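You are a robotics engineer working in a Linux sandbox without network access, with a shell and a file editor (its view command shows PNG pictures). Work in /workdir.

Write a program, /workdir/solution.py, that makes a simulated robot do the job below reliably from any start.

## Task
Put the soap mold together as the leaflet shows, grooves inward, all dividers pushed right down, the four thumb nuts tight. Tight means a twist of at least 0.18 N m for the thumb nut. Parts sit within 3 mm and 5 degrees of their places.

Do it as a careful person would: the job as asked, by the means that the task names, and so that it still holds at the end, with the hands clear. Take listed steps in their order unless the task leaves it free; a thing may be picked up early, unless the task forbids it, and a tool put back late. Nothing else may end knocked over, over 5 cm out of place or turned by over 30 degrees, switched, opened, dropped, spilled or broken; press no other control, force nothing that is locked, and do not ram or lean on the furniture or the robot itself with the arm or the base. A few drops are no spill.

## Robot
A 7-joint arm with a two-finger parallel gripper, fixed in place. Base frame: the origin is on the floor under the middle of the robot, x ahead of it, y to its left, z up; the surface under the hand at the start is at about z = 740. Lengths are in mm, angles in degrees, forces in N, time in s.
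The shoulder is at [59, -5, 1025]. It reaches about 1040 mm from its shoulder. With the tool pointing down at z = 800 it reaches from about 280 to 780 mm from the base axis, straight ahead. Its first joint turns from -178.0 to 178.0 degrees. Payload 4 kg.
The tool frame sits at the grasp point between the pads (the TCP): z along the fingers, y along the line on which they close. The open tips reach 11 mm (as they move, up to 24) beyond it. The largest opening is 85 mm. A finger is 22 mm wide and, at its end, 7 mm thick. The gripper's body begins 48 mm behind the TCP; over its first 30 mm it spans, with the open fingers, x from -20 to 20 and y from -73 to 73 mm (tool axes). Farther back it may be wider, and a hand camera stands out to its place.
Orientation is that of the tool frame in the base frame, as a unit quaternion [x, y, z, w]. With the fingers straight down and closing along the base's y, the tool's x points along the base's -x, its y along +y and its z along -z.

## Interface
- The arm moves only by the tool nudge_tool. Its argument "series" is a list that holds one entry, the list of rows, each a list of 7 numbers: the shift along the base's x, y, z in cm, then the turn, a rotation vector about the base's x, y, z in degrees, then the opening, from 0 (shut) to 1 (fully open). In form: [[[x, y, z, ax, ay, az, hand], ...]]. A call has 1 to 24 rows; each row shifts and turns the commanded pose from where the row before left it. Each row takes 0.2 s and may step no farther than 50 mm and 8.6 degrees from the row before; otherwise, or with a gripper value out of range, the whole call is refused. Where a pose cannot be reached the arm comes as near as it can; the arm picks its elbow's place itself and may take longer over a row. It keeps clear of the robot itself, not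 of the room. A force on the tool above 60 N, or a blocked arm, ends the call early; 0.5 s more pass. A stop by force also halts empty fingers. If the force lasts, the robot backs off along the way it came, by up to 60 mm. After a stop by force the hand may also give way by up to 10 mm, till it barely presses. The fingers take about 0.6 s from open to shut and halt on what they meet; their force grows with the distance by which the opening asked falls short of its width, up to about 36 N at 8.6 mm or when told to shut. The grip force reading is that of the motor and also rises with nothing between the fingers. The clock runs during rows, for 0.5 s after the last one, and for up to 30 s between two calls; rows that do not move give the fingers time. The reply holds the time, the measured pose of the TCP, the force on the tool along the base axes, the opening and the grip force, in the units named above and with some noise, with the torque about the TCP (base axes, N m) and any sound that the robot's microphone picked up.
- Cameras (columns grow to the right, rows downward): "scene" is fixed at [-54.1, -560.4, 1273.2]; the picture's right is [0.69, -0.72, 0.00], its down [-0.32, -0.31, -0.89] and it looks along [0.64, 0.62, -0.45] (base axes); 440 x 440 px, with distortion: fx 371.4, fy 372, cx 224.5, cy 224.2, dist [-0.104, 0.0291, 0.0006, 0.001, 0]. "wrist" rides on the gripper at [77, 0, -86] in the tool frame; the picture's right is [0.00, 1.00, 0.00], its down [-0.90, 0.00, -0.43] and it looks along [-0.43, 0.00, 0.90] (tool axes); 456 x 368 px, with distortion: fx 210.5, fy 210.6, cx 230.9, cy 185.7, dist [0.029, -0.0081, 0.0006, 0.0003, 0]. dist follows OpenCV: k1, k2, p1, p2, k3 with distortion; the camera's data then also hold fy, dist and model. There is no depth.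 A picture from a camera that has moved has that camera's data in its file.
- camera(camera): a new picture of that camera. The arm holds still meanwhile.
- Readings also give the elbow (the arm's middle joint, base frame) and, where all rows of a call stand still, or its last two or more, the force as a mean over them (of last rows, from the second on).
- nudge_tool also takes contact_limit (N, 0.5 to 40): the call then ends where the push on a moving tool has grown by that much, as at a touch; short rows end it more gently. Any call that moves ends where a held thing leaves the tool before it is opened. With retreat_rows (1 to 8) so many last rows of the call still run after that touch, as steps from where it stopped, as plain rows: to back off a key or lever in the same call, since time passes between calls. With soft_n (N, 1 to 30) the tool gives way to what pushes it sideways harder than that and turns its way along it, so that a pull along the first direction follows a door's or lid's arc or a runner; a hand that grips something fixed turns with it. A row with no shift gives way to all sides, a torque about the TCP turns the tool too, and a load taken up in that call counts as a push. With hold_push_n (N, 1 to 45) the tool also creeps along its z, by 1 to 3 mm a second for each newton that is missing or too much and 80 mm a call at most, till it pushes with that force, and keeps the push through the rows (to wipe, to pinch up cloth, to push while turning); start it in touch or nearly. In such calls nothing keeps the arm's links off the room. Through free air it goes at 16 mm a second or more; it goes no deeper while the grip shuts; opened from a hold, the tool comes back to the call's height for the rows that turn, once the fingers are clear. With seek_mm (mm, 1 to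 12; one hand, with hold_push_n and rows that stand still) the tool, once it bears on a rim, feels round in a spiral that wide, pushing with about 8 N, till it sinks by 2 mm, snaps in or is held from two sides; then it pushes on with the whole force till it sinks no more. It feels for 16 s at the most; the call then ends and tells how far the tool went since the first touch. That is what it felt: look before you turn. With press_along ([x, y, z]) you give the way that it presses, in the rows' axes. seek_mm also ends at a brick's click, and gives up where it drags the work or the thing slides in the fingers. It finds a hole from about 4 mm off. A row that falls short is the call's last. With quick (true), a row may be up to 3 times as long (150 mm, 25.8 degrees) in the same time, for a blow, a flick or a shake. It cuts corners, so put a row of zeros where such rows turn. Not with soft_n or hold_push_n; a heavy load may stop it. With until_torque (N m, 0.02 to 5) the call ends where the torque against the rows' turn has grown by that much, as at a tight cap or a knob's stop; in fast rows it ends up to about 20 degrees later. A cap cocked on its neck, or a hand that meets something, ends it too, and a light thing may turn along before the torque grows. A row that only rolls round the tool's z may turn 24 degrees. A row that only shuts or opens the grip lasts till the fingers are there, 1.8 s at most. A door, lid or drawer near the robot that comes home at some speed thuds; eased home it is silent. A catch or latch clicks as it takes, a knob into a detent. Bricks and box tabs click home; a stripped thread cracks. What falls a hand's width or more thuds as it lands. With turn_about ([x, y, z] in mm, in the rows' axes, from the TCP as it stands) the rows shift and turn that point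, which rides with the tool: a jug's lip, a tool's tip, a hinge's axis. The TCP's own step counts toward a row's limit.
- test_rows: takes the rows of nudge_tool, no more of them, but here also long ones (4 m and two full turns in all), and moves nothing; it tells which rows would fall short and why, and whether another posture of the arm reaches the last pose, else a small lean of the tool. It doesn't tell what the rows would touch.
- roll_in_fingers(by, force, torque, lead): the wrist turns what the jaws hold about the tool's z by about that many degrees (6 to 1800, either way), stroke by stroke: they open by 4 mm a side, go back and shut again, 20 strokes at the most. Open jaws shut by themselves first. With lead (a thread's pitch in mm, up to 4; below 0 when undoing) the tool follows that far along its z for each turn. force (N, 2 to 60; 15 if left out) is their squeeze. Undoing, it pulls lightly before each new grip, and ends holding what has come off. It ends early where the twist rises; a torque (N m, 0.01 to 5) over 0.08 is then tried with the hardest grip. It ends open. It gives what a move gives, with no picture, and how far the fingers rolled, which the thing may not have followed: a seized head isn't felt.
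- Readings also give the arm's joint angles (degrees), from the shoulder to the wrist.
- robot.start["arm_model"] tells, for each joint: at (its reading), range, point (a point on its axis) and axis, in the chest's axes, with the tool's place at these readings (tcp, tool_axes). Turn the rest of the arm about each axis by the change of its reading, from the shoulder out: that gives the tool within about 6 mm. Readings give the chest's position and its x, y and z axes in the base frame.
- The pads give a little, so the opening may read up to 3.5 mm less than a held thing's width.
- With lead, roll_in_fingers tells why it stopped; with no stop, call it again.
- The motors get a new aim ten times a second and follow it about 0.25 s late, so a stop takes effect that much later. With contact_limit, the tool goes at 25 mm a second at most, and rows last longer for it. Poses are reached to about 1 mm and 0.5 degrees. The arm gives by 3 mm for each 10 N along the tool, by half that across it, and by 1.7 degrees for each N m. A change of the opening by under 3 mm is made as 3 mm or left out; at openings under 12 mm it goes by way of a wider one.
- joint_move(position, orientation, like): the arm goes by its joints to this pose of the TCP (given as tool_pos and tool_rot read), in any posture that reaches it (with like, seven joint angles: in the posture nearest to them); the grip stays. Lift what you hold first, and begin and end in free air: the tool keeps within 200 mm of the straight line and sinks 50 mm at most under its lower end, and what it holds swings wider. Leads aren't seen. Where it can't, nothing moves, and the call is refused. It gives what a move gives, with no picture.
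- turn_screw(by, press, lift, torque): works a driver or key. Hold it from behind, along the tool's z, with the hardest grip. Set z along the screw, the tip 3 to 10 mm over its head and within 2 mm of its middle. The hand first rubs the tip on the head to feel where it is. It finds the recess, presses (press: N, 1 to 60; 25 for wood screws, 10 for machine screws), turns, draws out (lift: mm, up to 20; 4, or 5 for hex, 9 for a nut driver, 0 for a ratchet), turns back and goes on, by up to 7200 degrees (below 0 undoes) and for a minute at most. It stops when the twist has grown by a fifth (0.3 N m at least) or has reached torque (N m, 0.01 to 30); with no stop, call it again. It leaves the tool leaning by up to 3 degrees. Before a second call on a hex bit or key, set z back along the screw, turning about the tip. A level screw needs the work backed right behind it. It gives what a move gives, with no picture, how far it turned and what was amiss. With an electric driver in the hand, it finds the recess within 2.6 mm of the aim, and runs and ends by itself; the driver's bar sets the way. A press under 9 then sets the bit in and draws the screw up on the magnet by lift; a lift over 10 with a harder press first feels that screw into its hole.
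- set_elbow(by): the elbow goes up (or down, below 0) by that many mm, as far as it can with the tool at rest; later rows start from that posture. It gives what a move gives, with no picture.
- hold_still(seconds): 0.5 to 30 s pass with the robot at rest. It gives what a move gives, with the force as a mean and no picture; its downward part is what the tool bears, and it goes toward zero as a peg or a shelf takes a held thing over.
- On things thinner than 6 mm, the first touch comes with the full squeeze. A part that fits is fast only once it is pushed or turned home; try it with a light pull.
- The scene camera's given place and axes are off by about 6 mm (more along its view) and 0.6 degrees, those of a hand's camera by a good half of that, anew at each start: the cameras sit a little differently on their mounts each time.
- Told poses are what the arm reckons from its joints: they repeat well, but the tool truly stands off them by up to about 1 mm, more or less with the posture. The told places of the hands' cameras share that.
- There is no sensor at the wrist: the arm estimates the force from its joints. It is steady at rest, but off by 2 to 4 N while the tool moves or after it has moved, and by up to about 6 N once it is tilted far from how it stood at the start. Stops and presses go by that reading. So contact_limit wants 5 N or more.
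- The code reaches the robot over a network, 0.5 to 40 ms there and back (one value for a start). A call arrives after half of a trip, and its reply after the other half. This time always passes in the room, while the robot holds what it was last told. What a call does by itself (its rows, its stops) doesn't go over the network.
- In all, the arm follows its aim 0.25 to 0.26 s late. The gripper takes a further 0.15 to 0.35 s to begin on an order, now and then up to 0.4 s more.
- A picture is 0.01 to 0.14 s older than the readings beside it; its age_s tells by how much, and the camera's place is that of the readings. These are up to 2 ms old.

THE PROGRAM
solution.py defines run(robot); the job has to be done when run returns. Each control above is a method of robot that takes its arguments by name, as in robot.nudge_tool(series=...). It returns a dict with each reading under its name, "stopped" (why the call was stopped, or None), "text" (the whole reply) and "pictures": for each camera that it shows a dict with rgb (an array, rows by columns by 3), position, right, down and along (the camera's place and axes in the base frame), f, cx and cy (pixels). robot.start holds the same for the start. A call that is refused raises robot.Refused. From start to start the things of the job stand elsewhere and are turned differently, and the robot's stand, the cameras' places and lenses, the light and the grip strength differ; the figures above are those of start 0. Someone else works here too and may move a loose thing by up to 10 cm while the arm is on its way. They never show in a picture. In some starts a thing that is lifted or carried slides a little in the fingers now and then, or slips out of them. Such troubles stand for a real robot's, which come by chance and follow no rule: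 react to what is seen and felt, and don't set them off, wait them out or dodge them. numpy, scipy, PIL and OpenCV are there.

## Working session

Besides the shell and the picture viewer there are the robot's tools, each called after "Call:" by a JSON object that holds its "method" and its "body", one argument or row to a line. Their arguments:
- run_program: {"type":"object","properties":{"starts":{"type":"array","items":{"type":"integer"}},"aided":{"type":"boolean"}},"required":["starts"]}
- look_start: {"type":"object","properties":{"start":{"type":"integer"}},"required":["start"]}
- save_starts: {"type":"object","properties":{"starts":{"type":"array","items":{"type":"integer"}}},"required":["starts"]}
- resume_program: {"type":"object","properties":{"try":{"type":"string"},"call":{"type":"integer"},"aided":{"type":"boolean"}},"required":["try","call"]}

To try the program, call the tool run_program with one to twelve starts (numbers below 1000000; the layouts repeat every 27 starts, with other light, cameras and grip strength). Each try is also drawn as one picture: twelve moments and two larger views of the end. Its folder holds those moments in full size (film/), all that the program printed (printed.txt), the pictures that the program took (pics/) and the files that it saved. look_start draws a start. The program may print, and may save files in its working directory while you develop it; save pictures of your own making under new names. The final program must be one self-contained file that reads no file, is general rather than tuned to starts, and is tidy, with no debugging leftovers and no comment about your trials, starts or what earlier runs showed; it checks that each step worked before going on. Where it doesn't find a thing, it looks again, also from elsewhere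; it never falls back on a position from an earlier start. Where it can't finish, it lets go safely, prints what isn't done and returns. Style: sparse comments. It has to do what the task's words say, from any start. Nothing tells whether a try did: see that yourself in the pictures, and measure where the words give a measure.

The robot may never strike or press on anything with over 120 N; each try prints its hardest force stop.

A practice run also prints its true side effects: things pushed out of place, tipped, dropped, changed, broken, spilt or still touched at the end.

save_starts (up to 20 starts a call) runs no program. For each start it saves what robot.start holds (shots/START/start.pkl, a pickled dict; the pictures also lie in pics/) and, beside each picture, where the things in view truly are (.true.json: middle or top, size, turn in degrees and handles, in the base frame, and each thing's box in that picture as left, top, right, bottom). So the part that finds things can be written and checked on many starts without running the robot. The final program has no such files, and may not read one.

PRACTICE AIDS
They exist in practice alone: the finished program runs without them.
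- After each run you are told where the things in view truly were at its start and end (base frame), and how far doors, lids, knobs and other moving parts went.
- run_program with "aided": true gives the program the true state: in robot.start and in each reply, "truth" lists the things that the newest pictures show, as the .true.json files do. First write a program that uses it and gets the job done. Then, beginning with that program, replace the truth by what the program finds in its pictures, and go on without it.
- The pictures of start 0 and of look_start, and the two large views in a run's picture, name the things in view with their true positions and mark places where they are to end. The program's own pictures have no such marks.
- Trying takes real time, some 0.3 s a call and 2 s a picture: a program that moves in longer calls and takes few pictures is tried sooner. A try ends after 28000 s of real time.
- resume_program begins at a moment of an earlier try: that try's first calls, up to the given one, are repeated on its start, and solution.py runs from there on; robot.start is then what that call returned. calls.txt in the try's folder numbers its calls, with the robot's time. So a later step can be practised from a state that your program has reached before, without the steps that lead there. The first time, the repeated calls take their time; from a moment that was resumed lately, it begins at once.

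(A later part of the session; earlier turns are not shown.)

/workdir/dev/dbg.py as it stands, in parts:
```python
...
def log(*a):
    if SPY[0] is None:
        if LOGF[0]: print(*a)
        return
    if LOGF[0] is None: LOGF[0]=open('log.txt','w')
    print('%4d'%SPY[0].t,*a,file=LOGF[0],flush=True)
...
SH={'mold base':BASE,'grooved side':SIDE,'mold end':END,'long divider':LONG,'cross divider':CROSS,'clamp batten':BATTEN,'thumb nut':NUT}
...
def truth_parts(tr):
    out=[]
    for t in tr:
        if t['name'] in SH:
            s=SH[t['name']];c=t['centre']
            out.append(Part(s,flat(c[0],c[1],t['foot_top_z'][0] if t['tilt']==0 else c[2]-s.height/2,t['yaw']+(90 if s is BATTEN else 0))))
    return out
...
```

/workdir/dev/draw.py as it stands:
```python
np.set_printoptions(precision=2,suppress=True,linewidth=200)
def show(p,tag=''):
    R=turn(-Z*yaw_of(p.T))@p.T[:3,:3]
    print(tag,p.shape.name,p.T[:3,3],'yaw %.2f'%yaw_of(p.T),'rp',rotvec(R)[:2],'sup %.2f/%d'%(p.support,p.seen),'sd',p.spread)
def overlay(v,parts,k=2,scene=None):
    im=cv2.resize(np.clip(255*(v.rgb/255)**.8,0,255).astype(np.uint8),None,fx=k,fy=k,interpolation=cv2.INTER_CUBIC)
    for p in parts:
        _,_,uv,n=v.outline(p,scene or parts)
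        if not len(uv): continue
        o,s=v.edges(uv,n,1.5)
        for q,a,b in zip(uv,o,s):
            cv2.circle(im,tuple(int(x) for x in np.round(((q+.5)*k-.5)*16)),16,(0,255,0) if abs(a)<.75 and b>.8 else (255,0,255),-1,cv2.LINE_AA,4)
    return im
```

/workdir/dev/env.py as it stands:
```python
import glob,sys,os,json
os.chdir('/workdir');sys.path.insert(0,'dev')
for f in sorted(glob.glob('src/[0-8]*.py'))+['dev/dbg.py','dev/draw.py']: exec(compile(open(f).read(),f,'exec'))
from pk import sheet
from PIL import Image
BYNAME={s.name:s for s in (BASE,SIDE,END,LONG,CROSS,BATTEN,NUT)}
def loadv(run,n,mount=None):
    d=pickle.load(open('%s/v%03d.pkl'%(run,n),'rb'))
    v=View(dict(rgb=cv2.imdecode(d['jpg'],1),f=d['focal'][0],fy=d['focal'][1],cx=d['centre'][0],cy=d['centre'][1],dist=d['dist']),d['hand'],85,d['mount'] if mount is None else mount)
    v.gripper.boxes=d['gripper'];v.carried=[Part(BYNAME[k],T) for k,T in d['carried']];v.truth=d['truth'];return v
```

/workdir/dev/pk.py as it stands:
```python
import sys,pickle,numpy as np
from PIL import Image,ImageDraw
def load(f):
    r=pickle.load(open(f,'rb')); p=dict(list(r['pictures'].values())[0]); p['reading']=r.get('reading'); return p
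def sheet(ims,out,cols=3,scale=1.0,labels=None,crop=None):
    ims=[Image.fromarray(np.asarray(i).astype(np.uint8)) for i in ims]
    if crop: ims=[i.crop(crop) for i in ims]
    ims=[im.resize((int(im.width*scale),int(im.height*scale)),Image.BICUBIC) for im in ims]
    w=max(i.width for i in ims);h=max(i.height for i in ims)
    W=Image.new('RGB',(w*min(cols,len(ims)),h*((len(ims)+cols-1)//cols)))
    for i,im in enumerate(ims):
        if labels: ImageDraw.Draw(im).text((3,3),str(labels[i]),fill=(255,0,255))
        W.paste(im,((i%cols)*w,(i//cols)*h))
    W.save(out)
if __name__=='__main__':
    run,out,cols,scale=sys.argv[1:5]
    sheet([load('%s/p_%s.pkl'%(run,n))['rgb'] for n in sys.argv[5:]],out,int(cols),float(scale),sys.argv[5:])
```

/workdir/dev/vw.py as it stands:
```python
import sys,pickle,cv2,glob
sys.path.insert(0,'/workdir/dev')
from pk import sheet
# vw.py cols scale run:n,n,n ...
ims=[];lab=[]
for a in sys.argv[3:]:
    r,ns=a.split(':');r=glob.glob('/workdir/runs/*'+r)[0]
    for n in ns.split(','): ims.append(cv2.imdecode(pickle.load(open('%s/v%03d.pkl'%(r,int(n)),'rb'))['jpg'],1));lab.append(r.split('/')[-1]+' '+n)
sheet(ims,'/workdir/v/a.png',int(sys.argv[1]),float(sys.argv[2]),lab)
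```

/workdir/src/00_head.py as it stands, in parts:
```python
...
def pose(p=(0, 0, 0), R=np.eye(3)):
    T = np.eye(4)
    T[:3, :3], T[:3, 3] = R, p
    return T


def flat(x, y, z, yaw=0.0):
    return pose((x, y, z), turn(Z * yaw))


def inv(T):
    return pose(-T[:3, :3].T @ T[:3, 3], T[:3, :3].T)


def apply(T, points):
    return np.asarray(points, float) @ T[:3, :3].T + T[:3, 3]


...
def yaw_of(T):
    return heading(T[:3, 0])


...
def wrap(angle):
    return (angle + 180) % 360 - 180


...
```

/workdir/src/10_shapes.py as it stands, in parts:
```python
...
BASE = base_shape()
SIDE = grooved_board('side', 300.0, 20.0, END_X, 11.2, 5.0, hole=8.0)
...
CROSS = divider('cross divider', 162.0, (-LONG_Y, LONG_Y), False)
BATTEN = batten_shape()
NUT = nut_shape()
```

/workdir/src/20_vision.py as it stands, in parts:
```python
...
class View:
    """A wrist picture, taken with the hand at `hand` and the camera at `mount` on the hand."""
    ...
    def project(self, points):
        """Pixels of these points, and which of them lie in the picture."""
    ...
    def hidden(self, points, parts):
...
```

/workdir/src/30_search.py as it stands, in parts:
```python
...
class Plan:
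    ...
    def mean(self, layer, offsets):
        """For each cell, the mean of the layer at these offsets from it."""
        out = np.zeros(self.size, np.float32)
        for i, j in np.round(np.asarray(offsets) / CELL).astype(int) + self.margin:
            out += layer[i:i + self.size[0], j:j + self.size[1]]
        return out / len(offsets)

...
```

View /workdir/v/a.png

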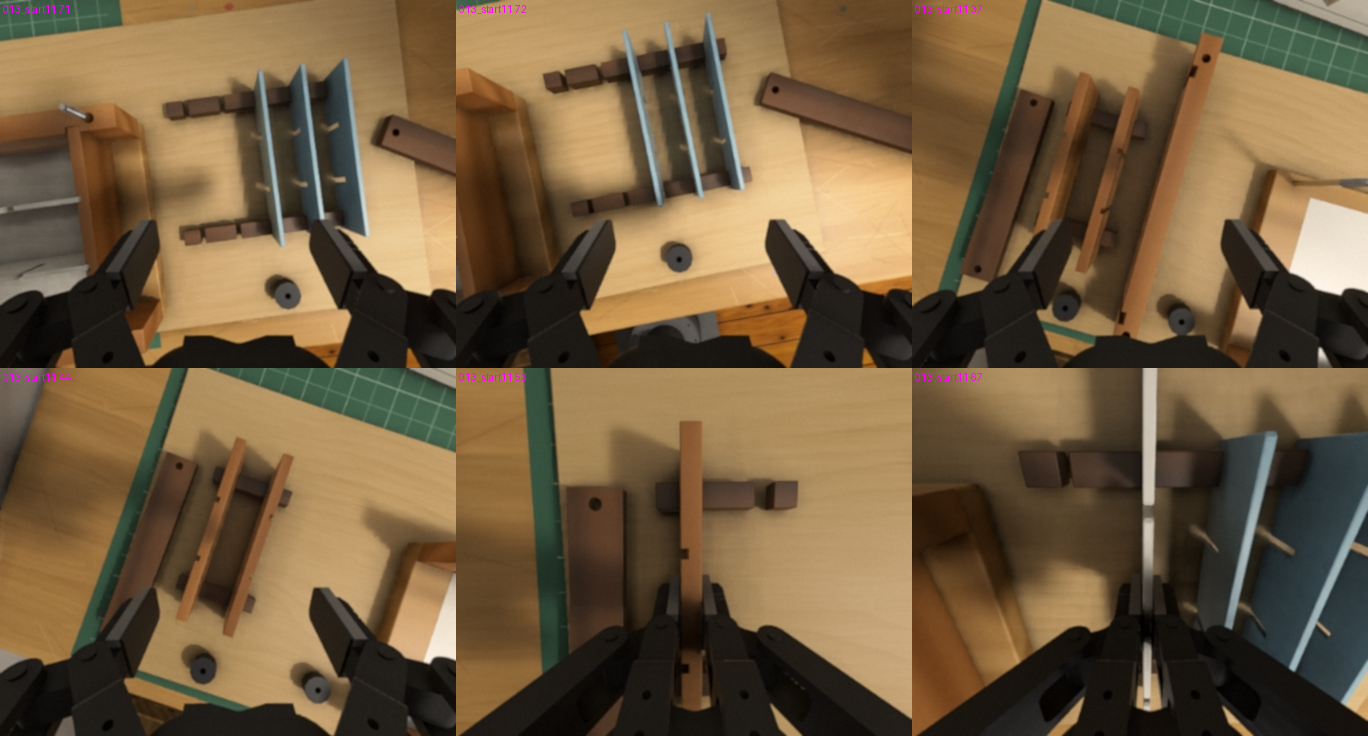

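```bash
cd /workdir; grep "nut" runs/013_start6/log.txt | cut -c1-150 | head -30; sed -n '/=== seat 11/,$p' runs/013_start6/log.txt | grep -v cand | cut -c1-200; n=$(ls runs/013_start6/v*.pkl | wc -l); python3 dev/vw.py 3 1 013_start6:8,9,10,$((n-3)),$((n-1)),$n
```

```text
  39     cand nut [910.8 431.5 746. ] yaw -84.72 rp [-4.6 81.8] sup 0.20/87 | true d [446.2 165.2  -8.9] yaw 75 tilt 0
  39     cand nut [664.3 790.8 753.1] yaw 1.86 rp [-1.7 75.9] sup 0.56/79 | true d [205.6 532.3  -1.1] yaw 75 tilt 0
  39     cand nut [563.7 792.5 752.8] yaw 3.25 rp [-2.7 84.9] sup 0.40/35 | true d [105.1 534.4  -2.5] yaw 75 tilt 0
  39     cand nut [619.9 785.8 744.1] yaw 89.85 rp [-2.5 35.6] sup 0.36/73 | true d [153.6 531.1  -5.8] yaw 75 tilt 0
  39     cand nut [901.4  91.1 747. ] yaw 94.28 rp [-10.6 -77.2] sup 0.74/49 | true d [375.3 -34.2  -7.4] yaw 180 tilt 0
  39     cand nut [603.9 789.4 746.2] yaw -0.24 rp [ -4.1 -63.1] sup 0.40/55 | true d [131.2 531.   -6.4] yaw 75 tilt 0
  39     cand nut [ 837.9 -268.4  747.1] yaw 90.87 rp [ -7.2 -69.5] sup 0.59/59 | true d [ 312.  -393.4   -6.3] yaw 180 tilt 0
  39     cand nut [644.2 792.7 748.3] yaw -89.30 rp [ 8.9 36.9] sup 0.35/72 | true d [177.  529.2  -1.7] yaw 75 tilt 0
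  39   loose nut [901.4  91.1 747. ] yaw 94.28 rp [-10.6 -77.2] sup 0.74/49 | true d [375.3 -34.2  -7.4] yaw 180 tilt 0
  39   loose nut [664.3 790.8 753.1] yaw 1.86 rp [-1.7 75.9] sup 0.56/79 | true d [205.6 532.3  -1.1] yaw 75 tilt 0
  39   loose nut [ 837.9 -268.4  747.1] yaw 90.87 rp [ -7.2 -69.5] sup 0.59/59 | true d [ 312.  -393.4   -6.3] yaw 180 tilt 0
  39   loose nut [603.9 789.4 746.2] yaw -0.24 rp [ -4.1 -63.1] sup 0.40/55 | true d [131.2 531.   -6.4] yaw 75 tilt 0
 645 === seat 11 nut call 488
 651   near nut [894.   83.9 747.4] yaw 2.91 rp [-2.5 81.6] sup 0.55/110 | true d [424.4 -32.4  -7.5] yaw 158 tilt 0
 651     cand nut [991.2  88.5 757.4] yaw -91.57 rp [ 1.  89.8] sup 0.43/101 | true d [513.8 -36.    1.4] yaw 158 tilt 0
 651     cand nut [1020.9   88.4  752.4] yaw -90.49 rp [ 0.4 88.2] sup 0.33/100 | true d [543.8 -36.1  -3.4] yaw 158 tilt 0
 651     cand nut [874.7  76.  754.2] yaw 2.49 rp [-2.2 89.9] sup 0.59/126 | true d [405.1 -40.3  -1.8] yaw 158 tilt 0
 651     cand nut [885.5 113.7 748.5] yaw 90.01 rp [  0.8 -64.6] sup 0.47/148 | true d [408.6 -10.1  -4.3] yaw 158 tilt 0
 651     cand nut [968.3 114.5 752.3] yaw -88.26 rp [-1.4 85.1] sup 0.57/136 | true d [491.7 -10.   -3.1] yaw 158 tilt 0
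 651   level nut [894.1  83.6 745.9] yaw 2.90 rp [-2.9 81.6] sup 0.59/109 | true d [424.5 -32.5  -9. ] yaw 158 tilt 0 False
 651 RETRY a nut cannot be reached
 656   near nut [896.6  84.1 747.3] yaw -0.01 rp [-2.8 30.3] sup 0.39/149 | true d [423.4 -32.5  -2.2] yaw 158 tilt 0
 656     cand nut [853.9 213.2 754.8] yaw -4.13 rp [-2.3 89.9] sup 0.46/80 | true d [385.4  11.   -1.2] yaw -22 tilt 0
 656     cand nut [929.5 155.8 750.8] yaw 0.44 rp [ -3.6 -69.7] sup 0.41/150 | true d [445.4  39.3  -2.6] yaw 158 tilt 0
 656     cand nut [884.4 112.7 748.5] yaw 90.01 rp [ -0.8 -65.8] sup 0.42/141 | true d [407.3 -11.1  -4.4] yaw 158 tilt 0
 656     cand nut [967.6 105.  747. ] yaw 179.86 rp [ 4.7 27.2] sup 0.50/116 | true d [487.2 -11.4  -2.4] yaw 158 tilt 0
 656     cand nut [885.6  68.4 748.8] yaw -86.46 rp [-1.1 89.6] sup 0.38/96 | true d [409.2 -56.   -7.2] yaw 158 tilt 0
 656 RETRY the nut is not where it was
 668   near nut [674.1 788.2 739.6] yaw 90.24 rp [ 3.7 36. ] sup 0.33/144 | true d [209.6 533.6 -10.4] yaw 75 tilt 0
 668     cand nut [624.1 796.8 746.7] yaw -0.16 rp [ -5.2 -63.7] sup 0.32/152 | true d [152.4 538.6  -6. ] yaw 75 tilt 0
 645 === seat 11 nut call 488
 650       view 101 call 490
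 651       view 102 call 492
 651   near nut [894.   83.9 747.4] yaw 2.91 rp [-2.5 81.6] sup 0.55/110 | true d [424.4 -32.4  -7.5] yaw 158 tilt 0
 651   level nut [894.1  83.6 745.9] yaw 2.90 rp [-2.9 81.6] sup 0.59/109 | true d [424.5 -32.5  -9. ] yaw 158 tilt 0 False
 651 RETRY a nut cannot be reached
 654       view 103 call 495
 656       view 104 call 497
 656   near nut [896.6  84.1 747.3] yaw -0.01 rp [-2.8 30.3] sup 0.39/149 | true d [423.4 -32.5  -2.2] yaw 158 tilt 0
 656 RETRY the nut is not where it was
 662       view 105 call 500
 664    STOP stopped in row 5: the force on the tool passed its limit at 62 N (the readings are from after the stop); the commanded pose is now the measured one
 664 RETRY the arm was stopped on its way
 666       view 106 call 504
 668       view 107 call 506
 668   near nut [674.1 788.2 739.6] yaw 90.24 rp [ 3.7 36. ] sup 0.33/144 | true d [209.6 533.6 -10.4] yaw 75 tilt 0
 668 RETRY the nut is not where it was
 668 TROUBLE the nut is not where it was
```

View /workdir/v/a.png

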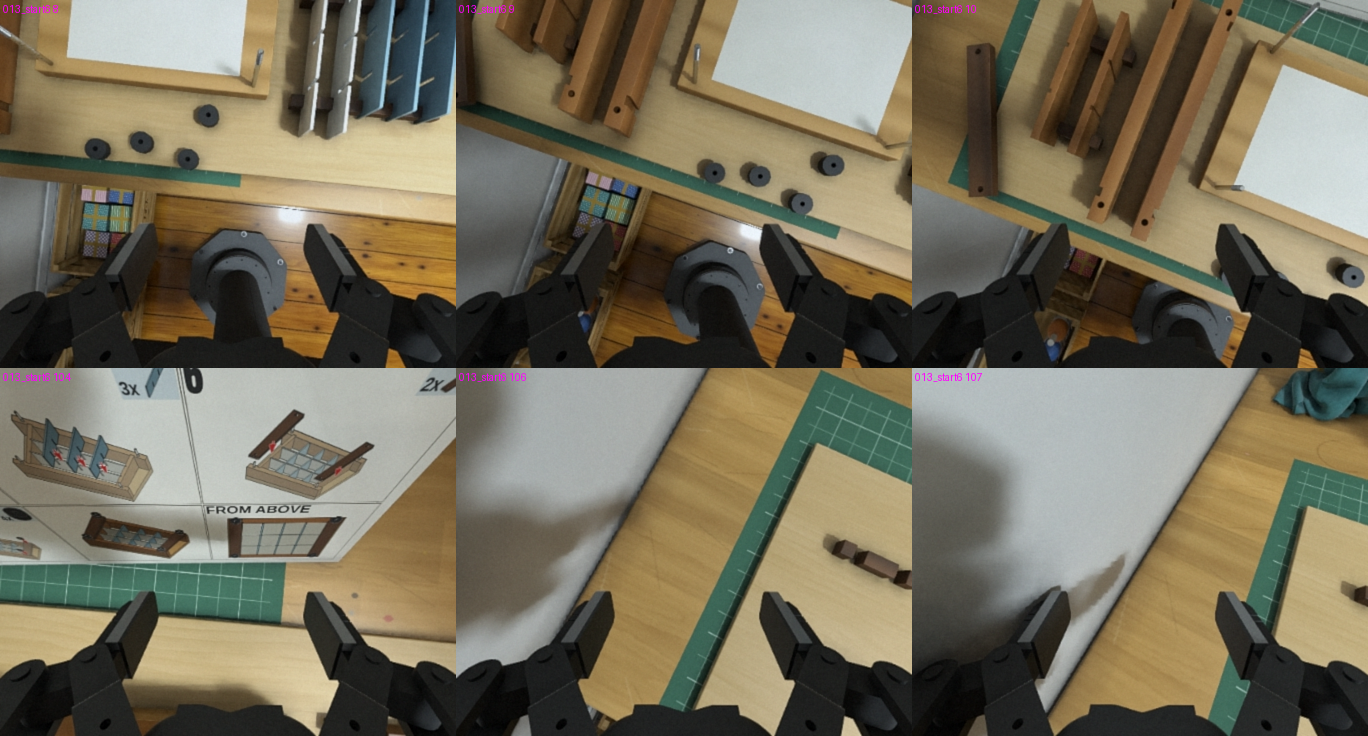

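```bash
cd /workdir; cat dev/t5.py dev/t6.py | head -50; ls runs/010_start0 | head -20; ls shots/0 shots/0/pics; cat shots/0/pics/*scene.true.json | head -c 900
```

```text
exec(open('/workdir/dev/env.py').read())
cv2.setNumThreads(1)
T={}
for s in range(12):
    mount=CAMERA.copy();V=[loadv('runs/010_start%d/d_%s.pkl'%(s,k),mount) for k in 's0 s1 s2 s3 s4 s5 c0 c1 c2'.split()]
    tr={}
    for v in V:
        for t in v.truth: tr[(t['name'],tuple(t['centre']))]=t
    W=truth_parts(tr.values());out=[]
    for sh,z,n in((BASE,767,3),(SIDE,794,6),(END,794,8),(LONG,794,6),(CROSS,794,7),(BATTEN,755,6),(NUT,757,10)):
        t=time.time();pl=Plan(V,sh,z,WORK_AREA)
        c=pl.discs(NUT_R,n) if sh is NUT else pl.rectangles(*((220.4,164.4) if sh is BASE else (sh.length,sh.width)),n)
        T[sh.name]=time.time()-t
        o=''
        for x,y,yaw in c:
            p=min((p for p in W if p.shape is sh),key=lambda p:norm(p.T[:2,3]-[x,y]));d=apply(inv(p.T),[x,y,p.T[2,3]]);e=wrap(2*(yaw-yaw_of(p.T)))/2
            o+='(%d,%d,%d)'%(d[0],d[1],e*(sh is not NUT)) if norm(d)<22 else 'x'
        out.append(sh.name[:2]+':'+o)
    print(s,*out)
print(T)
exec(open('/workdir/dev/env.py').read())
cv2.setNumThreads(1)
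Z6=np.zeros(6)
for s in range(12):
    t0=time.time()
    mount=CAMERA.copy();V=[loadv('runs/010_start%d/d_%s.pkl'%(s,k),mount) for k in 's0 s1 s2 s3 s4 s5 c0 c1 c2'.split()]
    tr={}
    for v in V:
        for t in v.truth: tr[(t['name'],tuple(t['centre']))]=t
    W=truth_parts(tr.values());out=[]
    x,y,yaw=Plan(V,BASE,767,WORK_AREA).rectangles(220.4,164.4,1)[0];base=Part(BASE,flat(x,y,749,yaw))
    fit(V[2:4]+V[6:],[base],(20,20,.3,.2,.2,10),reaches=(10,7,4,3,2,1.5,1.5),mount_error=(4,4,4,.5,.5,.5));out.append('B%.2f'%base.support)
    known=[base]
    for sh,z,n in((SIDE,794,5),(END,794,4),(LONG,794,4),(CROSS,794,5),(BATTEN,755,5),(NUT,757,8)):
        pl=Plan(V,sh,z,WORK_AREA)
        c=pl.discs(NUT_R,n) if sh is NUT else pl.rectangles(sh.length,sh.width,n)
        o=''
        for x,y,yaw in c:
            q=Part(sh,flat(x,y,z-sh.height+(7 if sh is NUT else 0),yaw))
            fit(V,[q],(10,10,5,10,10,5) if sh in(NUT,BATTEN) else (10,10,3,1,1,5),known,reaches=(4,2.5,2,1.5),view_error=Z6)
            p=min((p for p in W if p.shape is sh),key=lambda p:norm(p.T[:2,3]-q.T[:2,3]));d=norm(p.T[:2,3]-q.T[:2,3])
            o+=('[%d]'%d if d<22 else 'x')+'%d '%(100*q.support)
            if q.support>.6 and d<5: known.append(q)
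        out.append(sh.name[:2]+':'+o)
    print(s,*out,'%.1fs'%(time.time()-t0))
calls.txt
d_c0.pkl
d_c1.pkl
d_c2.pkl
d_s0.pkl
d_s1.pkl
d_s2.pkl
d_s3.pkl
d_s4.pkl
d_s5.pkl
film
film.png
pics
printed.txt
solution.py
shots/0:
pics
start.pkl

shots/0/pics:
000_scene.json
000_scene.png
000_scene.true.json
000_wrist.json
000_wrist.png
000_wrist.true.json
{"time_s": 0.0, "things": [{"name": "mold base", "centre": [652.0, 142.0, 793.0], "size": [300.0, 204.0, 88.0], "yaw": -89.0, "tilt": 0, "foot_top_z": [749.0, 837.0], "box": [164, 187, 282, 265]}, {"name": "grooved side", "centre": [614.0, 342.0, 771.0], "size": [300.0, 20.0, 45.0], "yaw": -179.0, "tilt": 0, "foot_top_z": [749.0, 794.0], "box": [129, 192, 205, 234]}, {"name": "mold end", "centre": [613.0, 452.0, 771.0], "size": [173.0, 10.0, 45.0], "yaw": -179.0, "tilt": 0, "foot_top_z": [749.0, 794.0], "box": [127, 189, 171, 211]}, {"name": "long divider", "centre": [619.0, -58.0, 771.0], "size": [226.0, 4.0, 45.0], "yaw": 1.0, "tilt": 0, "foot_top_z": [749.0, 794.0], "box": [238, 232, 293, 280]}, {"name": "clamp batten", "centre": [678.0, 588.0, 753.0], "size": [34.0, 204.0, 10.0], "yaw": -77.0, "tilt": 12, "foot_top_z": [740.0, 766.0], "box": [121, 184, 165, 200]}, {"name": "grooved s
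```

```bash
cd /workdir; cat > dev/t10.py <<'E'
exec(open('dev/env.py').read())
def load10(s,k,mount):
    d=pickle.load(open('runs/010_start%d/d_%s.pkl'%(s,k),'rb'));p=d['pic']
    u,_,vt=np.linalg.svd(np.array([p[k] for k in ('right','down','along')],float).T)
    v=View(p,pose(p['position'],u@vt)@inv(mount),d['opening'],mount);v.truth=d['truth'];return v
M=pickle.load(open('runs/013_start11/job_0.pkl','rb'))['mount']
def col(V,pts,W):
    out=[]
    for v in V:
        uv,k=v.project(pts);k&=~v.hidden(pts,W)
        out+=[v.soft[int(b+.5),int(a+.5)] for a,b in uv[k]]
    return np.log(np.median(out,0)+4) if out else np.zeros(3)
f=lambda c:'(%5.2f %5.2f %3d)'%(c[1]-c[0],c[2]-c[1],np.exp(c).mean())
if __name__=='__main__' and len(sys.argv)==1:
  for s in range(12):
    V=[load10(s,k,M.copy()) for k in 's0 s1 s2 s3 s4 s5 c0 c1 c2'.split()]
    W=truth_parts({(t['name'],tuple(t['centre'])):t for v in V for t in v.truth}.values())
    P=lambda sh,pts:np.vstack([apply(p.T,pts) for p in W if p.shape is sh])
    liner=col(V,P(BASE,[(x,y,18.3) for x in(-70,0,70) for y in(-50,0,50)]),W)
    board=col(V,P(BASE,[(x,y,0.1) for x in(-170,-100,0,100,170) for y in(-125,-150,120)]),W)
    o=[col(V,P(NUT,[(8,0,15.1),(-8,0,15.1),(0,8,15.1),(0,-8,15.1)]),W),col(V,P(BATTEN,[(x,0,10.1) for x in(-50,0,50)]),W),col(V,P(SIDE,[(x,0,45.1) for x in(-50,0,50)]),W),col(V,P(CROSS,[(x,0,45.1) for x in(-50,0,50)]),W)]
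    print(s,'liner',f(liner),'board',f(board),'| /liner: board,nut,batten,side,cross',*[f(c-liner+np.log(220)) for c in [board]+o])
E
python3 dev/t10.py
```

```text
0 liner (-0.02 -0.03 227) board (-0.17 -0.34 150) | /liner: board,nut,batten,side,cross (-0.14 -0.31 144) ( 0.01  0.04  59) (-0.27 -0.21 127) (-0.38 -0.44 103) ( 0.18  0.07 173)
1 liner (-0.03 -0.05 229) board (-0.19 -0.37 153) | /liner: board,nut,batten,side,cross (-0.16 -0.31 145) ( 0.00  0.02  58) (-0.23 -0.14 108) (-0.36 -0.42 105) ( 0.14  0.08 176)
2 liner (-0.02 -0.01 224) board (-0.11 -0.30 136) | /liner: board,nut,batten,side,cross (-0.10 -0.30 133) ( 0.02  0.01  64) (-0.32 -0.27  88) (-0.35 -0.46 113) ( 0.16  0.06 182)
3 liner (-0.02 -0.08 225) board (-0.18 -0.39 151) | /liner: board,nut,batten,side,cross (-0.16 -0.30 146) ( 0.01 -0.01  60) (-0.27 -0.22  96) (-0.40 -0.46 102) ( 0.13  0.03 173)
4 liner (-0.06 -0.09 221) board (-0.18 -0.41 132) | /liner: board,nut,batten,side,cross (-0.12 -0.31 130) (-0.02 -0.12  61) (-0.32 -0.27  65) (-0.41 -0.48  93) ( 0.10 -0.07 128)
5 liner (-0.06 -0.05 242) board (-0.23 -0.37 166) | /liner: board,nut,batten,side,cross (-0.16 -0.31 149) (-0.01 -0.01  54) (-0.23 -0.14 121) (-0.39 -0.48 103) ( 0.15  0.09 181)
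6 liner ( 0.05 -0.01 215) board (-0.11 -0.29 145) | /liner: board,nut,batten,side,cross (-0.15 -0.28 149) ( 0.01  0.05  62) (-0.29 -0.27  62) (-0.39 -0.50  97) ( 0.13  0.00 186)
7 liner ( 0.03 -0.00 221) board (-0.11 -0.31 143) | /liner: board,nut,batten,side,cross (-0.14 -0.31 141) ( 0.02 -0.03  61) (-0.30 -0.26  66) (-0.39 -0.48  98) ( 0.16  0.10 194)
8 liner (-0.07 -0.05 236) board (-0.23 -0.32 174) | /liner: board,nut,batten,side,cross (-0.16 -0.27 161) (-0.03 -0.00  66) (-0.31 -0.26  79) (-0.38 -0.48 117) ( 0.12  0.02 161)
9 liner (-0.01 -0.07 220) board (-0.16 -0.39 148) | /liner: board,nut,batten,side,cross (-0.16 -0.32 146) ( 0.02  0.03  57) (-0.30 -0.27  68) (-0.37 -0.45 102) ( 0.16  0.10 179)
10 liner ( 0.00 -0.04 236) board (-0.15 -0.35 166) | /liner: board,nut,batten,side,cross (-0.16 -0.31 153) ( 0.00 -0.04  68) (-0.30 -0.27  74) (-0.36 -0.44 104) ( 0.09 -0.01 166)
11 liner (-0.05 -0.08 217) board (-0.20 -0.39 153) | /liner: board,nut,batten,side,cross (-0.15 -0.31 153) ( 0.01  0.03  60) (-0.31 -0.25  73) (-0.36 -0.44 108) ( 0.21  0.08 148)
```

```bash
cd /workdir; cat > dev/t11.py <<'E'
exec(open('dev/env.py').read())
names=set()
for s in range(27):
    th={}
    for c in('scene','wrist'):
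        for t in json.load(open('shots/%d/pics/000_%s.true.json'%(s,c)))['things']: th[(t['name'],tuple(t['centre']))]=t
    th=list(th.values());names|={t['name'] for t in th}
    b=[t for t in th if t['name']=='mold base'][0];e=[t for t in th if t['name']=='cross divider']
    c=np.mean([t['centre'] for t in e],0);B=flat(c[0],c[1],0,wrap(2*e[0]['yaw'])/2-90)@flat(-314,0,0)
    L=lambda t:apply(inv(B),t['centre'])[:2].round().astype(int)
    print(s,B[:2,3].round(),round(yaw_of(B)),'base',L(b),'bat',*['%s%d/%d'%(L(t),wrap(2*(t['yaw']-yaw_of(B)))/2,t['tilt']) for t in th if t['name']=='clamp batten'],'nut',*['%s%s'%(L(t),'/%d'%t['tilt'] if t['tilt'] else '') for t in th if t['name']=='thumb nut'],*['%s%s'%(t['name'][:4],L(t)) for t in th if t['name'] not in SH])
print(names)
E
python3 dev/t11.py | sed 's/\[ */[/g; s/  */ /g'
```

```text
0 [615. 142.] -89 base [1 37] bat [-445 71]12/12 [453 -67]19/8 nut [-83 -111] [-4 -98] [51 -141] [105 -124]
1 [515. 96.] -90 base [0 35] bat [-451 55]25/7 [394 -53]1/0 nut [-77 -120] [-58 -187] [8 -179]/39 [57 -147]
2 [621. 99.] -90 base [7 75] bat [-423 74]5/0 [405 68]-3/0 nut [-147 -140] [-41 -150] [15 -184] [104 -124]
3 [621. 133.] -92 base [0 34] bat [-488 -27]2/0 [412 0]0/0 nut [-118 -97] [-67 -160] [-9 -147] [105 -125]
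4 [515. 196.] -90 base [16 36] bat [-470 -10]-1/0 [480 34]-3/0 nut [-135 -114] [-35 -125] [35 -177]/44 [85 -141]
5 [565. 96.] -90 base [0 35] bat [-473 22]-10/8 [429 -69]5/0 nut [-154 -127] [-82 -186] [44 -179]/44 [95 -180]/18
6 [624. 193.] -90 base [0 35] bat [-450 -90]25/8 [499 40]37/4 nut [-66 -158] [-9 -143] [54 -159] [75 -99]
7 [615. 196.] -90 base [0 35] bat [-472 -13]-30/5 [496 95]3/0 nut [-167 -180]/17 [-35 -125] [24 -99] [85 -109]
8 [615. 96.] -90 base [0 35] bat [-450 0]11/11 [494 29]49/4 nut [-153 -98] [-90 -102] [49 -157] [105 -125]
9 [515. 96.] -90 base [0 35] bat [-417 51]-13/0 [486 2]-34/4 nut [-107 -168] [-14 -180]/17 [41 -182]/23 [87 -108]
10 [671. 111.] -92 base [0 33] bat [-461 -10]41/5 [490 12]-43/4 nut [-107 -188]/90 [-20 -142] [55 -151] [105 -126]
11 [676. 102.] -89 base [1 35] bat [-416 -35]-1/0 [496 -30]62/3 nut [-98 -156] [-35 -125] [2 -194] [48 -139]
12 [524. 189.] -90 base [0 34] bat [-451 -87]-3/16 [422 55]-1/0 nut [-76 -159] [-19 -193] [46 -138] [53 -192]
13 [565. 46.] -90 base [-10 57] bat [-412 0]0/0 [448 -85]-36/6 nut [-130 -177]/46 [-42 -169] [45 -92] [82 -180]/18
14 [565. 46.] -90 base [0 35] bat [-412 0]0/0 [492 63]-11/0 nut [-202 -103] [-70 -185]/90 [11 -153] [95 -144]
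15 [621. 50.] -90 base [0 37] bat [-473 -29]-18/7 [408 -95]9/0 nut [-85 -190] [-30 -146] [29 -98] [91 -134]
16 [665. 96.] -90 base [0 35] bat [477 56]76/4 nut [-154 -95] [-71 -98] [47 -112] [120 -180]/18 stoc[704 -68]
17 [565. 146.] -90 base [0 35] bat [-476 -67]-8/0 [475 28]57/4 nut [-144 -147] [-38 -180]/19 [29 -151] [99 -107]
18 [565. 146.] -90 base [24 53] bat [473 3]36/5 nut [-57 -180]/18 [-8 -156] [59 -141] [116 -133] mold[0 0]
19 [565. 96.] -90 base [0 35] bat [-434 27]2/0 [498 -10]41/4 nut [-181 -180]/18 [-30 -179]/40 [-13 -99] [114 -146]
20 [665. 146.] -90 base [0 35] bat [-473 59]57/4 [468 -57]58/4 nut [-105 -125] [-61 -141] [-6 -182]/17 [70 -167]
21 [608. 93.] -90 base [0 36] bat [-415 43]11/0 [417 -84]-18/0 nut [-126 -151] [-76 -123] [12 -163] [35 -104]
22 [565. 96.] -90 base [0 35] bat [-477 59]-17/6 [498 -22]12/0 nut [-117 -186]/90 [-11 -160] [26 -103] [84 -125]
23 [565. 146.] -90 base [0 35] bat [-408 31]-3/0 [438 -13]20/0 nut [-37 -180]/18 [-17 -102] [35 -125] [87 -138]
24 [678. 68.] -90 base [0 35] bat [-490 79]2/0 [464 -3]-39/5 nut [-117 -198] [-43 -113] [60 -134] [91 -194]
25 [571. 119.] -90 base [0 33] bat [-415 59]2/0 [505 -68]15/0 nut [-72 -182]/18 [-34 -127] [10 -142] [67 -180]/50
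26 [628. 111.] -91 base [-1 33] bat [-462 -10]-10/9 [475 -54]10/0 nut [-126 -125] [-3 -122] [37 -187] [120 -143]
{'thumb nut', 'grooved side', 'mold board', 'mold base', 'long divider', 'mold end', 'clamp batten', 'cross divider', 'stock room door lever'}
```

```bash
cd /workdir
python3 - <<'E'
import re,glob,numpy as np
for r in sorted(glob.glob('/workdir/runs/013_*')):
    o=''
    for l in open(r+'/log.txt'):
        m=re.search(r'=== seat (\d+)',l)
        if m: o+='\n  s%s:'%m[1]
        m=re.search(r'feel (\S+) (\d) .*lag \[([^\]]*)\] F \[([^\]]*)\]',l)
        if m: o+=' %s%.1f'%('ab'[int(m[2])],float(m[3].split()[int(m[2])]))
        m=re.search(r'step (\S+) lag \[([^\]]*)\] F \[([^\]]*)\]',l)
        if m: a=np.array(m[2].split(),float);o+=' (%.1f,%.1f)'%tuple(a)
        m=re.search(r'(sink|press) .*level (\S+)',l)
        if m: o+=' %s%s'%(m[1][0].upper(),m[2])
    print(r[-7:],o)
E
```

```text
_start1 
  s11:
start11 
  s0: b0.3 a-0.4 (-0.8,-0.8) (-0.4,-0.4) (-0.2,-0.2) b3.1 b2.6 b2.5 b-0.8 a3.2 a2.6 a2.4 a2.2 a2.1 a0.0 (0.4,-0.4) (-0.2,-0.5) (-0.2,-0.2) S-0.1 P-0.1
  s1: a-0.1 b-1.0 (-0.8,-1.1) (-0.1,-0.6) (-0.2,-0.7) a-0.2 b0.2 (-0.1,0.2) (-0.4,-0.1) (-0.3,0.0) S0.1 P0.1
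  s2: b0.5 a0.9 (-0.1,-0.1) (0.1,0.1) (-0.3,-0.3) S0.0 P-0.1
  s3: a-0.1 b-0.5 (-0.1,-0.1) (-0.5,-0.5) (-0.0,0.0) S0.0 P-0.1
  s4: a-0.3 b2.6 b0.2 (-1.0,0.6) (-1.5,0.1) (-0.9,0.7) S0.1 P0.1
  s5: a-0.2 b0.3 (0.4,0.4) (-0.5,0.1) (-0.9,-0.3) S-0.2 P-0.2
  s6: a0.0 b-0.6 (-0.8,-0.4) (-0.9,-0.5) (-0.3,0.1) S-0.0 P-0.2
  s7: a-0.8 b0.0 (0.7,0.3) (1.4,1.0) (1.0,0.6) S-0.1 P-0.1
  s8: a-0.2 b-0.0 (-0.1,0.3) (-0.6,-0.2) (-1.1,-0.7) S0.1 P-0.2
  s9: a0.4 b-0.4 (-0.2,-0.6) (-0.8,-1.2) (0.4,0.0) a3.3 a3.2 a3.0 a2.6 a2.1 a1.5 a-0.8 b3.7 b3.3 b3.3 b3.1 b2.9 b-0.3 S-0.2 P-0.1
  s10: b-0.0 a-0.1 (0.4,-0.4) (0.5,-0.3) (0.3,-0.5) b-0.4 a-0.4 S0.0 P-0.5
  s11:
start19 
  s0: b0.5 a0.2 (-0.1,-0.9) (0.2,-0.6) (0.3,-0.5) b-0.2 a1.9 a1.4 a0.7 (1.6,-0.3) (1.5,-0.4) (1.5,1.2) b-0.3 a1.0 a0.5 (0.6,-0.8) (0.8,-0.3) (0.7,-0.4) b1.2 b-0.2 a0.3 (0.3,-0.8) (0.8,-0.3) (0.8,-0.3) S0.4 P0.3
  s1: a-0.6 b2.4 b1.9 b0.2 (-0.3,1.1) (-0.9,0.5) (-0.9,0.5) a1.7 a1.3 a-0.3 b0.3 (-0.9,-0.1) (-0.7,0.1) (-0.4,0.4) S0.2 P0.1
  s2: b-0.7 a-0.9 (0.4,0.4) (-0.1,-0.1) (0.7,0.7) S19.9 S19.8 S19.8 S19.7 S19.7 S19.6 S19.8 S19.6 S19.7 S19.6 S19.5 S19.3 S19.5 S19.4 S19.1 b0.2 a-0.3 (-0.2,-0.6) (-0.5,-0.9) (-0.9,-1.3) S18.3 S18.3 S18.2 S18.3 S18.3 S18.1 S18.3 S18.2 S18.3 S18.2 S18.1 S18.1 S18.5 S18.2 S18.3
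_start4 
  s0: b-0.5 a-0.1 (-0.1,-0.4) (0.0,-0.3) (0.4,0.1) b1.4 b0.3 a-0.5 (0.0,-0.3) (0.0,-0.3) (0.3,-0.0) S0.2 P-0.2
  s1: a0.6 b-1.0 (-0.2,-1.6) (-0.1,-1.5) (0.0,-1.4) a0.6 b-1.0 (0.5,-0.9) (0.5,-0.9) (0.1,-1.3) S-0.1 P-0.4
  s2: b-0.2 a-0.2 (-0.7,-0.3) (-0.6,-0.6) (-0.6,-0.6) S0.6 P0.5
  s3: a-0.5 b1.9 b1.7 b1.2 b1.1 b0.7 (0.8,1.6) (0.6,1.7) (0.5,1.6) S23.0 S23.2 S23.3 S23.9 S24.1 S24.3 S24.4 S24.0 S24.2 S24.4 S21.4 S23.2 S23.2 S22.8 S22.8
_start6 
  s0: b-0.2 a-0.3 (0.2,-0.1) (0.5,0.1) (0.3,-0.1) b-0.2 a-0.1 (-0.1,-0.6) (-0.1,-0.5) (0.2,-0.1) S0.1 P-0.1
  s1: a-0.6 b0.4 (-0.6,0.9) (-0.7,0.8) (-0.7,-0.2) a-0.0 b-0.3 (-1.2,-0.4) (-1.0,-0.2) (-0.9,-0.1) S-0.0 P-0.1
  s2: b-0.9 a-0.1 (-0.8,-1.2) (-0.9,-1.3) (-1.1,-1.5) S-0.1 P-0.3
  s3: a-0.6 b-0.1 (-0.1,0.3) (-0.2,0.2) (-1.1,-0.7) S0.3 P0.1
  s4: a0.2 b-0.4 (0.2,-0.4) (-0.4,-1.0) (0.0,-0.6) S-0.2 P-0.2
  s5: a-0.3 b2.1 b1.5 b1.0 b0.7 (0.7,2.6) (2.4,4.0) (1.2,3.1) a1.0 a-1.3 b-1.8 (-0.9,-1.3) (-0.8,-1.2) (-0.6,-1.0) S-0.4 P-0.4
  s6: a-0.2 b0.6 (-0.8,-0.4) (0.1,0.5) (-0.5,-0.1) S-0.0 P-0.1
  s7: a-0.6 b0.1 (-0.6,0.0) (0.4,1.0) (-0.3,0.3) S0.2 P0.2
  s8: a-0.6 b0.4 (-0.1,0.3) (-0.5,0.1) (-0.4,-0.0) S-0.2 P-0.2
  s9: a0.6 b2.0 b1.8 b1.4 b0.4 (2.1,2.6) (3.3,3.3) (3.3,3.0) a11.3 a10.8 a10.4 a10.1 a9.2 a9.1 a8.5 a9.2 a8.1 a8.0 a7.4 a6.9 a3.5 a3.8 a4.0 a4.1 a4.1 a4.4 a4.2 a3.7 a1.5 a0.6 b0.1 S0.5 P0.0
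  s10: a1.9 a1.1 a0.7 b3.9 b0.8 (-0.3,0.5) (0.2,1.0) (-0.2,-0.2) a0.8 b3.4 b0.6 S0.2 P-0.1
  s11:
_start9 
  s11:
```

```bash
cd /workdir; python3 - <<'E'
import re,glob,numpy as np
for r in sorted(glob.glob('/workdir/runs/013_*')):
    o=''
    for l in open(r+'/log.txt'):
        m=re.search(r'=== seat (\d+)',l)
        if m: o+=' |s%s:'%m[1]
        m=re.search(r'feel (\S+) (\d) .*lag \[([^\]]*)\] F \[([^\]]*)\]',l)
        if m: o+=' %s%.1f/%.1f'%('ab'[int(m[2])],float(m[3].split()[int(m[2])]),float(m[4].split()[2]))
    print(r[-7:],o)
E
head -c 1500 runs/013_start11/calls.txt | tail -c 600
```

```text
_start1  |s11:
start11  |s0: b0.3/-0.3 a-0.4/-0.5 b3.1/3.5 b2.6/1.9 b2.5/2.8 b-0.8/-0.6 a3.2/2.5 a2.6/2.0 a2.4/1.4 a2.2/0.4 a2.1/1.3 a0.0/0.1 |s1: a-0.1/-0.5 b-1.0/0.3 a-0.2/-0.1 b0.2/-0.4 |s2: b0.5/0.2 a0.9/0.3 |s3: a-0.1/-0.3 b-0.5/-0.1 |s4: a-0.3/-0.1 b2.6/2.9 b0.2/1.4 |s5: a-0.2/0.6 b0.3/1.4 |s6: a0.0/1.4 b-0.6/1.2 |s7: a-0.8/0.4 b0.0/-0.2 |s8: a-0.2/1.1 b-0.0/0.8 |s9: a0.4/0.2 b-0.4/0.3 a3.3/4.1 a3.2/2.8 a3.0/3.8 a2.6/1.4 a2.1/2.0 a1.5/2.8 a-0.8/0.7 b3.7/3.8 b3.3/4.0 b3.3/3.5 b3.1/3.2 b2.9/3.1 b-0.3/0.4 |s10: b-0.0/1.6 a-0.1/1.4 b-0.4/0.7 a-0.4/0.3 |s11:
start19  |s0: b0.5/-0.5 a0.2/-0.2 b-0.2/-0.8 a1.9/0.5 a1.4/1.6 a0.7/0.3 b-0.3/-1.0 a1.0/0.7 a0.5/-0.1 b1.2/2.8 b-0.2/-2.1 a0.3/-0.7 |s1: a-0.6/-1.6 b2.4/0.6 b1.9/-1.0 b0.2/-0.8 a1.7/2.0 a1.3/0.3 a-0.3/-2.3 b0.3/-2.3 |s2: b-0.7/0.8 a-0.9/1.0 b0.2/0.7 a-0.3/0.5
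_start4  |s0: b-0.5/-2.1 a-0.1/-2.7 b1.4/0.0 b0.3/-0.8 a-0.5/0.4 |s1: a0.6/-1.8 b-1.0/-4.1 a0.6/-2.3 b-1.0/-2.8 |s2: b-0.2/-0.8 a-0.2/-0.2 |s3: a-0.5/-0.1 b1.9/3.0 b1.7/1.3 b1.2/2.6 b1.1/2.4 b0.7/1.0
_start6  |s0: b-0.2/-2.4 a-0.3/-0.6 b-0.2/-2.7 a-0.1/-2.3 |s1: a-0.6/-2.0 b0.4/-2.9 a-0.0/-2.7 b-0.3/-1.0 |s2: b-0.9/-0.8 a-0.1/-0.2 |s3: a-0.6/0.7 b-0.1/-0.1 |s4: a0.2/-1.0 b-0.4/1.0 |s5: a-0.3/-0.1 b2.1/3.0 b1.5/2.6 b1.0/0.8 b0.7/1.4 a1.0/-0.7 a-1.3/-2.7 b-1.8/-0.2 |s6: a-0.2/0.2 b0.6/0.9 |s7: a-0.6/0.0 b0.1/-1.1 |s8: a-0.6/0.3 b0.4/-0.5 |s9: a0.6/1.6 b2.0/2.9 b1.8/3.4 b1.4/2.7 b0.4/1.1 a11.3/12.7 a10.8/13.2 a10.4/13.2 a10.1/11.5 a9.2/10.4 a9.1/10.7 a8.5/8.7 a9.2/7.8 a8.1/8.7 a8.0/9.2 a7.4/7.9 a6.9/9.7 a3.5/5.5 a3.8/5.2 a4.0/6.7 a4.1/4.9 a4.1/3.4 a4.4/6.0 a4.2/5.0 a3.7/3.7 a1.5/3.1 a0.6/3.8 b0.1/0.8 |s10: a1.9/-0.2 a1.1/-0.3 a0.7/0.3 b3.9/5.0 b0.8/0.6 a0.8/0.3 b3.4/4.7 b0.6/-1.6 |s11:
_start9  |s11:
ge_tool
48 75.1 s nudge_tool
49 75.8 s nudge_tool
50 77.3 s nudge_tool
51 78.9 s nudge_tool
52 80.4 s nudge_tool
53 82.0 s nudge_tool
54 83.5 s nudge_tool
55 85.0 s nudge_tool
56 86.6 s nudge_tool
57 88.1 s nudge_tool
58 89.6 s nudge_tool
59 91.2 s nudge_tool
60 91.9 s nudge_tool
61 92.7 s nudge_tool
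62 93.4 s nudge_tool
63 94.3 s nudge_tool
64 98.0 s nudge_tool
65 99.4 s nudge_tool
66 100.1 s nudge_tool
67 101.3 s nudge_tool
68 102.6 s nudge_tool
69 106.9 s nudge_tool
70 107.0 s camera
71 108.7 s nudge_tool
72 108.7 s camera
73 111.1 s nudge_tool
74 111.2 s camera
75 112.9 s nudge_tool
76 112
```

```bash
cd /workdir; sed -n '/over stud/,$p' runs/013_start9/log.txt | grep -v "view\|nut down" | cut -c1-900 | head -12; sed -n '/=== seat 11/,/over stud/p' runs/013_start1/log.txt | grep -v "view\|cand" | cut -c1-140
```

```text
  72   over stud [458.1 225.8 865.8] err [0.3 0.1 0.6] [-0.03  0.11  0.13] F [-1.2, 2.0, -1.3] [-0.35, -0.31, 0.02] w 25.5 40.2 
  72   nut z 18.62229914128136 call 38
  82   nut {'name': 'thumb nut', 'centre': [458.0, 225.0, 835.0], 'size': [28.0, 28.0, 15.0], 'yaw': 93.0, 'tilt': 0, 'foot_top_z': [828.0, 843.0]}
 132   roll ['time_s: 132.0', 'tool_pos: [457.7, 225.6, 846.8]', 'tool_rot: [-0.225, 0.974, 0.0, 0.0]', 'contact_force: [-0.6, -0.1, 0.2]', 'mean force: [-0.7, -0.14, 0.16]', 'ft_torque: [0.04, -0.1, -0.12]', 'grip_width: 38.7', 'gripper_force: 0.1', 'fingers rolled: 720.0', 'strokes: 5']
 132   nut {'name': 'thumb nut', 'centre': [458.0, 225.0, 833.0], 'size': [28.0, 28.0, 15.0], 'yaw': 93.0, 'tilt': 0, 'foot_top_z': [826.0, 841.0]}
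 191   roll ['time_s: 191.5', 'tool_pos: [457.8, 226.5, 845.4]', 'tool_rot: [-0.223, 0.975, -0.003, 0.004]', 'contact_force: [-1.3, 2.0, -2.8]', 'mean force: [-1.31, 1.87, -2.62]', 'ft_torque: [-0.39, -0.26, -0.07]', 'grip_width: 38.7', 'gripper_force: 0.0', 'fingers rolled: 720.0', 'strokes: 5']
 191   nut {'name': 'thumb nut', 'centre': [458.0, 226.0, 831.0], 'size': [28.0, 28.0, 15.0], 'yaw': 93.0, 'tilt': 0, 'foot_top_z': [824.0, 839.0]}
 259    STOP the twist at the wrist rose to the torque asked for
 259   roll ['time_s: 259.3', 'tool_pos: [457.5, 226.2, 843.7]', 'tool_rot: [-0.588, 0.809, -0.008, -0.004]', 'contact_force: [-0.8, -1.2, -1.8]', 'mean force: [-1.26, -1.33, -1.74]', 'ft_torque: [0.02, -0.12, -0.01]', 'grip_width: 38.7', 'gripper_force: 0.1', 'fingers rolled: 695.0', 'strokes: 6', 'stopped: the twist at the wrist rose to the torque asked for']
 259   nut {'name': 'thumb nut', 'centre': [458.0, 226.0, 829.0], 'size': [28.0, 28.0, 15.0], 'yaw': 95.0, 'tilt': 0, 'foot_top_z': [822.0, 837.0]}
 269   track mold [550.1  97.3 749. ] yaw -89.82 rp [0. 0.] sup 0.65/762 | true d [ 0.1  0.3 -0. ] yaw -90 tilt 0 moved [-0.91 -0.29 -0.03  0.    0.01 -0.1 ]
 269    rel nut            [ -0.24  -0.02   0.35  -0.    -0.08 -64.07] sup 0.62/49
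  38 === seat 11 nut call 24
  54   near nut [394.7 173.2 749.8] yaw 89.94 rp [-0.3  1. ] sup 0.94/81 | true d [-0.4  0.3  1.3] yaw 84 tilt 0
  54   level nut [394.5 173.4 749. ] yaw 89.94 rp [-0. -0.] sup 0.98/77 | true d [-0.5  0.4  0.5] yaw 84 tilt 0 True
  57   above nut [394.7 173.  748.9] yaw 89.95 rp [ 0. -0.] sup 0.81/65 | true d [-0.3 -0.   0.4] yaw 84 tilt 0
  57   found nut [394.6 173.  748.9] yaw 89.94 rp [-0.  0.] sup 0.90/143 | true d [-0.4 -0.   0.4] yaw 84 tilt 0
  60   at grasp [394.5 172.8 774.2] err [-0.13 -0.19 -0.12] [-0.11  0.23 -0.01] F [-0.5, -0.4, 2.0] [-0.01, -0.14, 0.08] w 42.2 0.0 
  62   gripped [394.8 173.2 774.2] err [ 0.17  0.21 -0.12] [-0.11  0.23 -0.01] F [-0.5, 1.0, 0.5] [-0.25, -0.18, 0.02] w 27.5 41.4 
  62   grip adopt [-0.11  0.5   0.05  0.   -0.    0.  ] sup 0.60/48
  67   hover [458.3 224.4 875.8] err [ 0.1  -0.3  -0.39] [-0.08 -0.08  0.17] F [-0.2, 1.2, 0.9] [-0.19, 0.06, 0.16] w 27.5 42.0 
  67   grip loose [ 0.37 -0.37  0.58  0.    0.13 -0.  ] sup 0.67/47
  67    true {'name': 'thumb nut', 'centre': [459.0, 225.0, 858.0], 'size': [28.0, 28.0, 15.0], 'yaw': -6.0, 'tilt': 0, 'foot_top_z': [850.0
  67   stayed mold [550.   95.3 748.9] yaw -89.52 rp [ 0. -0.] sup 0.82/176 | true d [-0.1 -0.7 -0.1] yaw -90 tilt 0 moved [ 0.75 -0.31  0. 
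  71   over stud [458.3 225.8 864.9] err [-0.  -0.  -0.3] [-0.08 -0.14  0.15] F [0.8, 0.5, -1.0] [-0.13, 0.01, 0.14] w 27.5 42.2 
```

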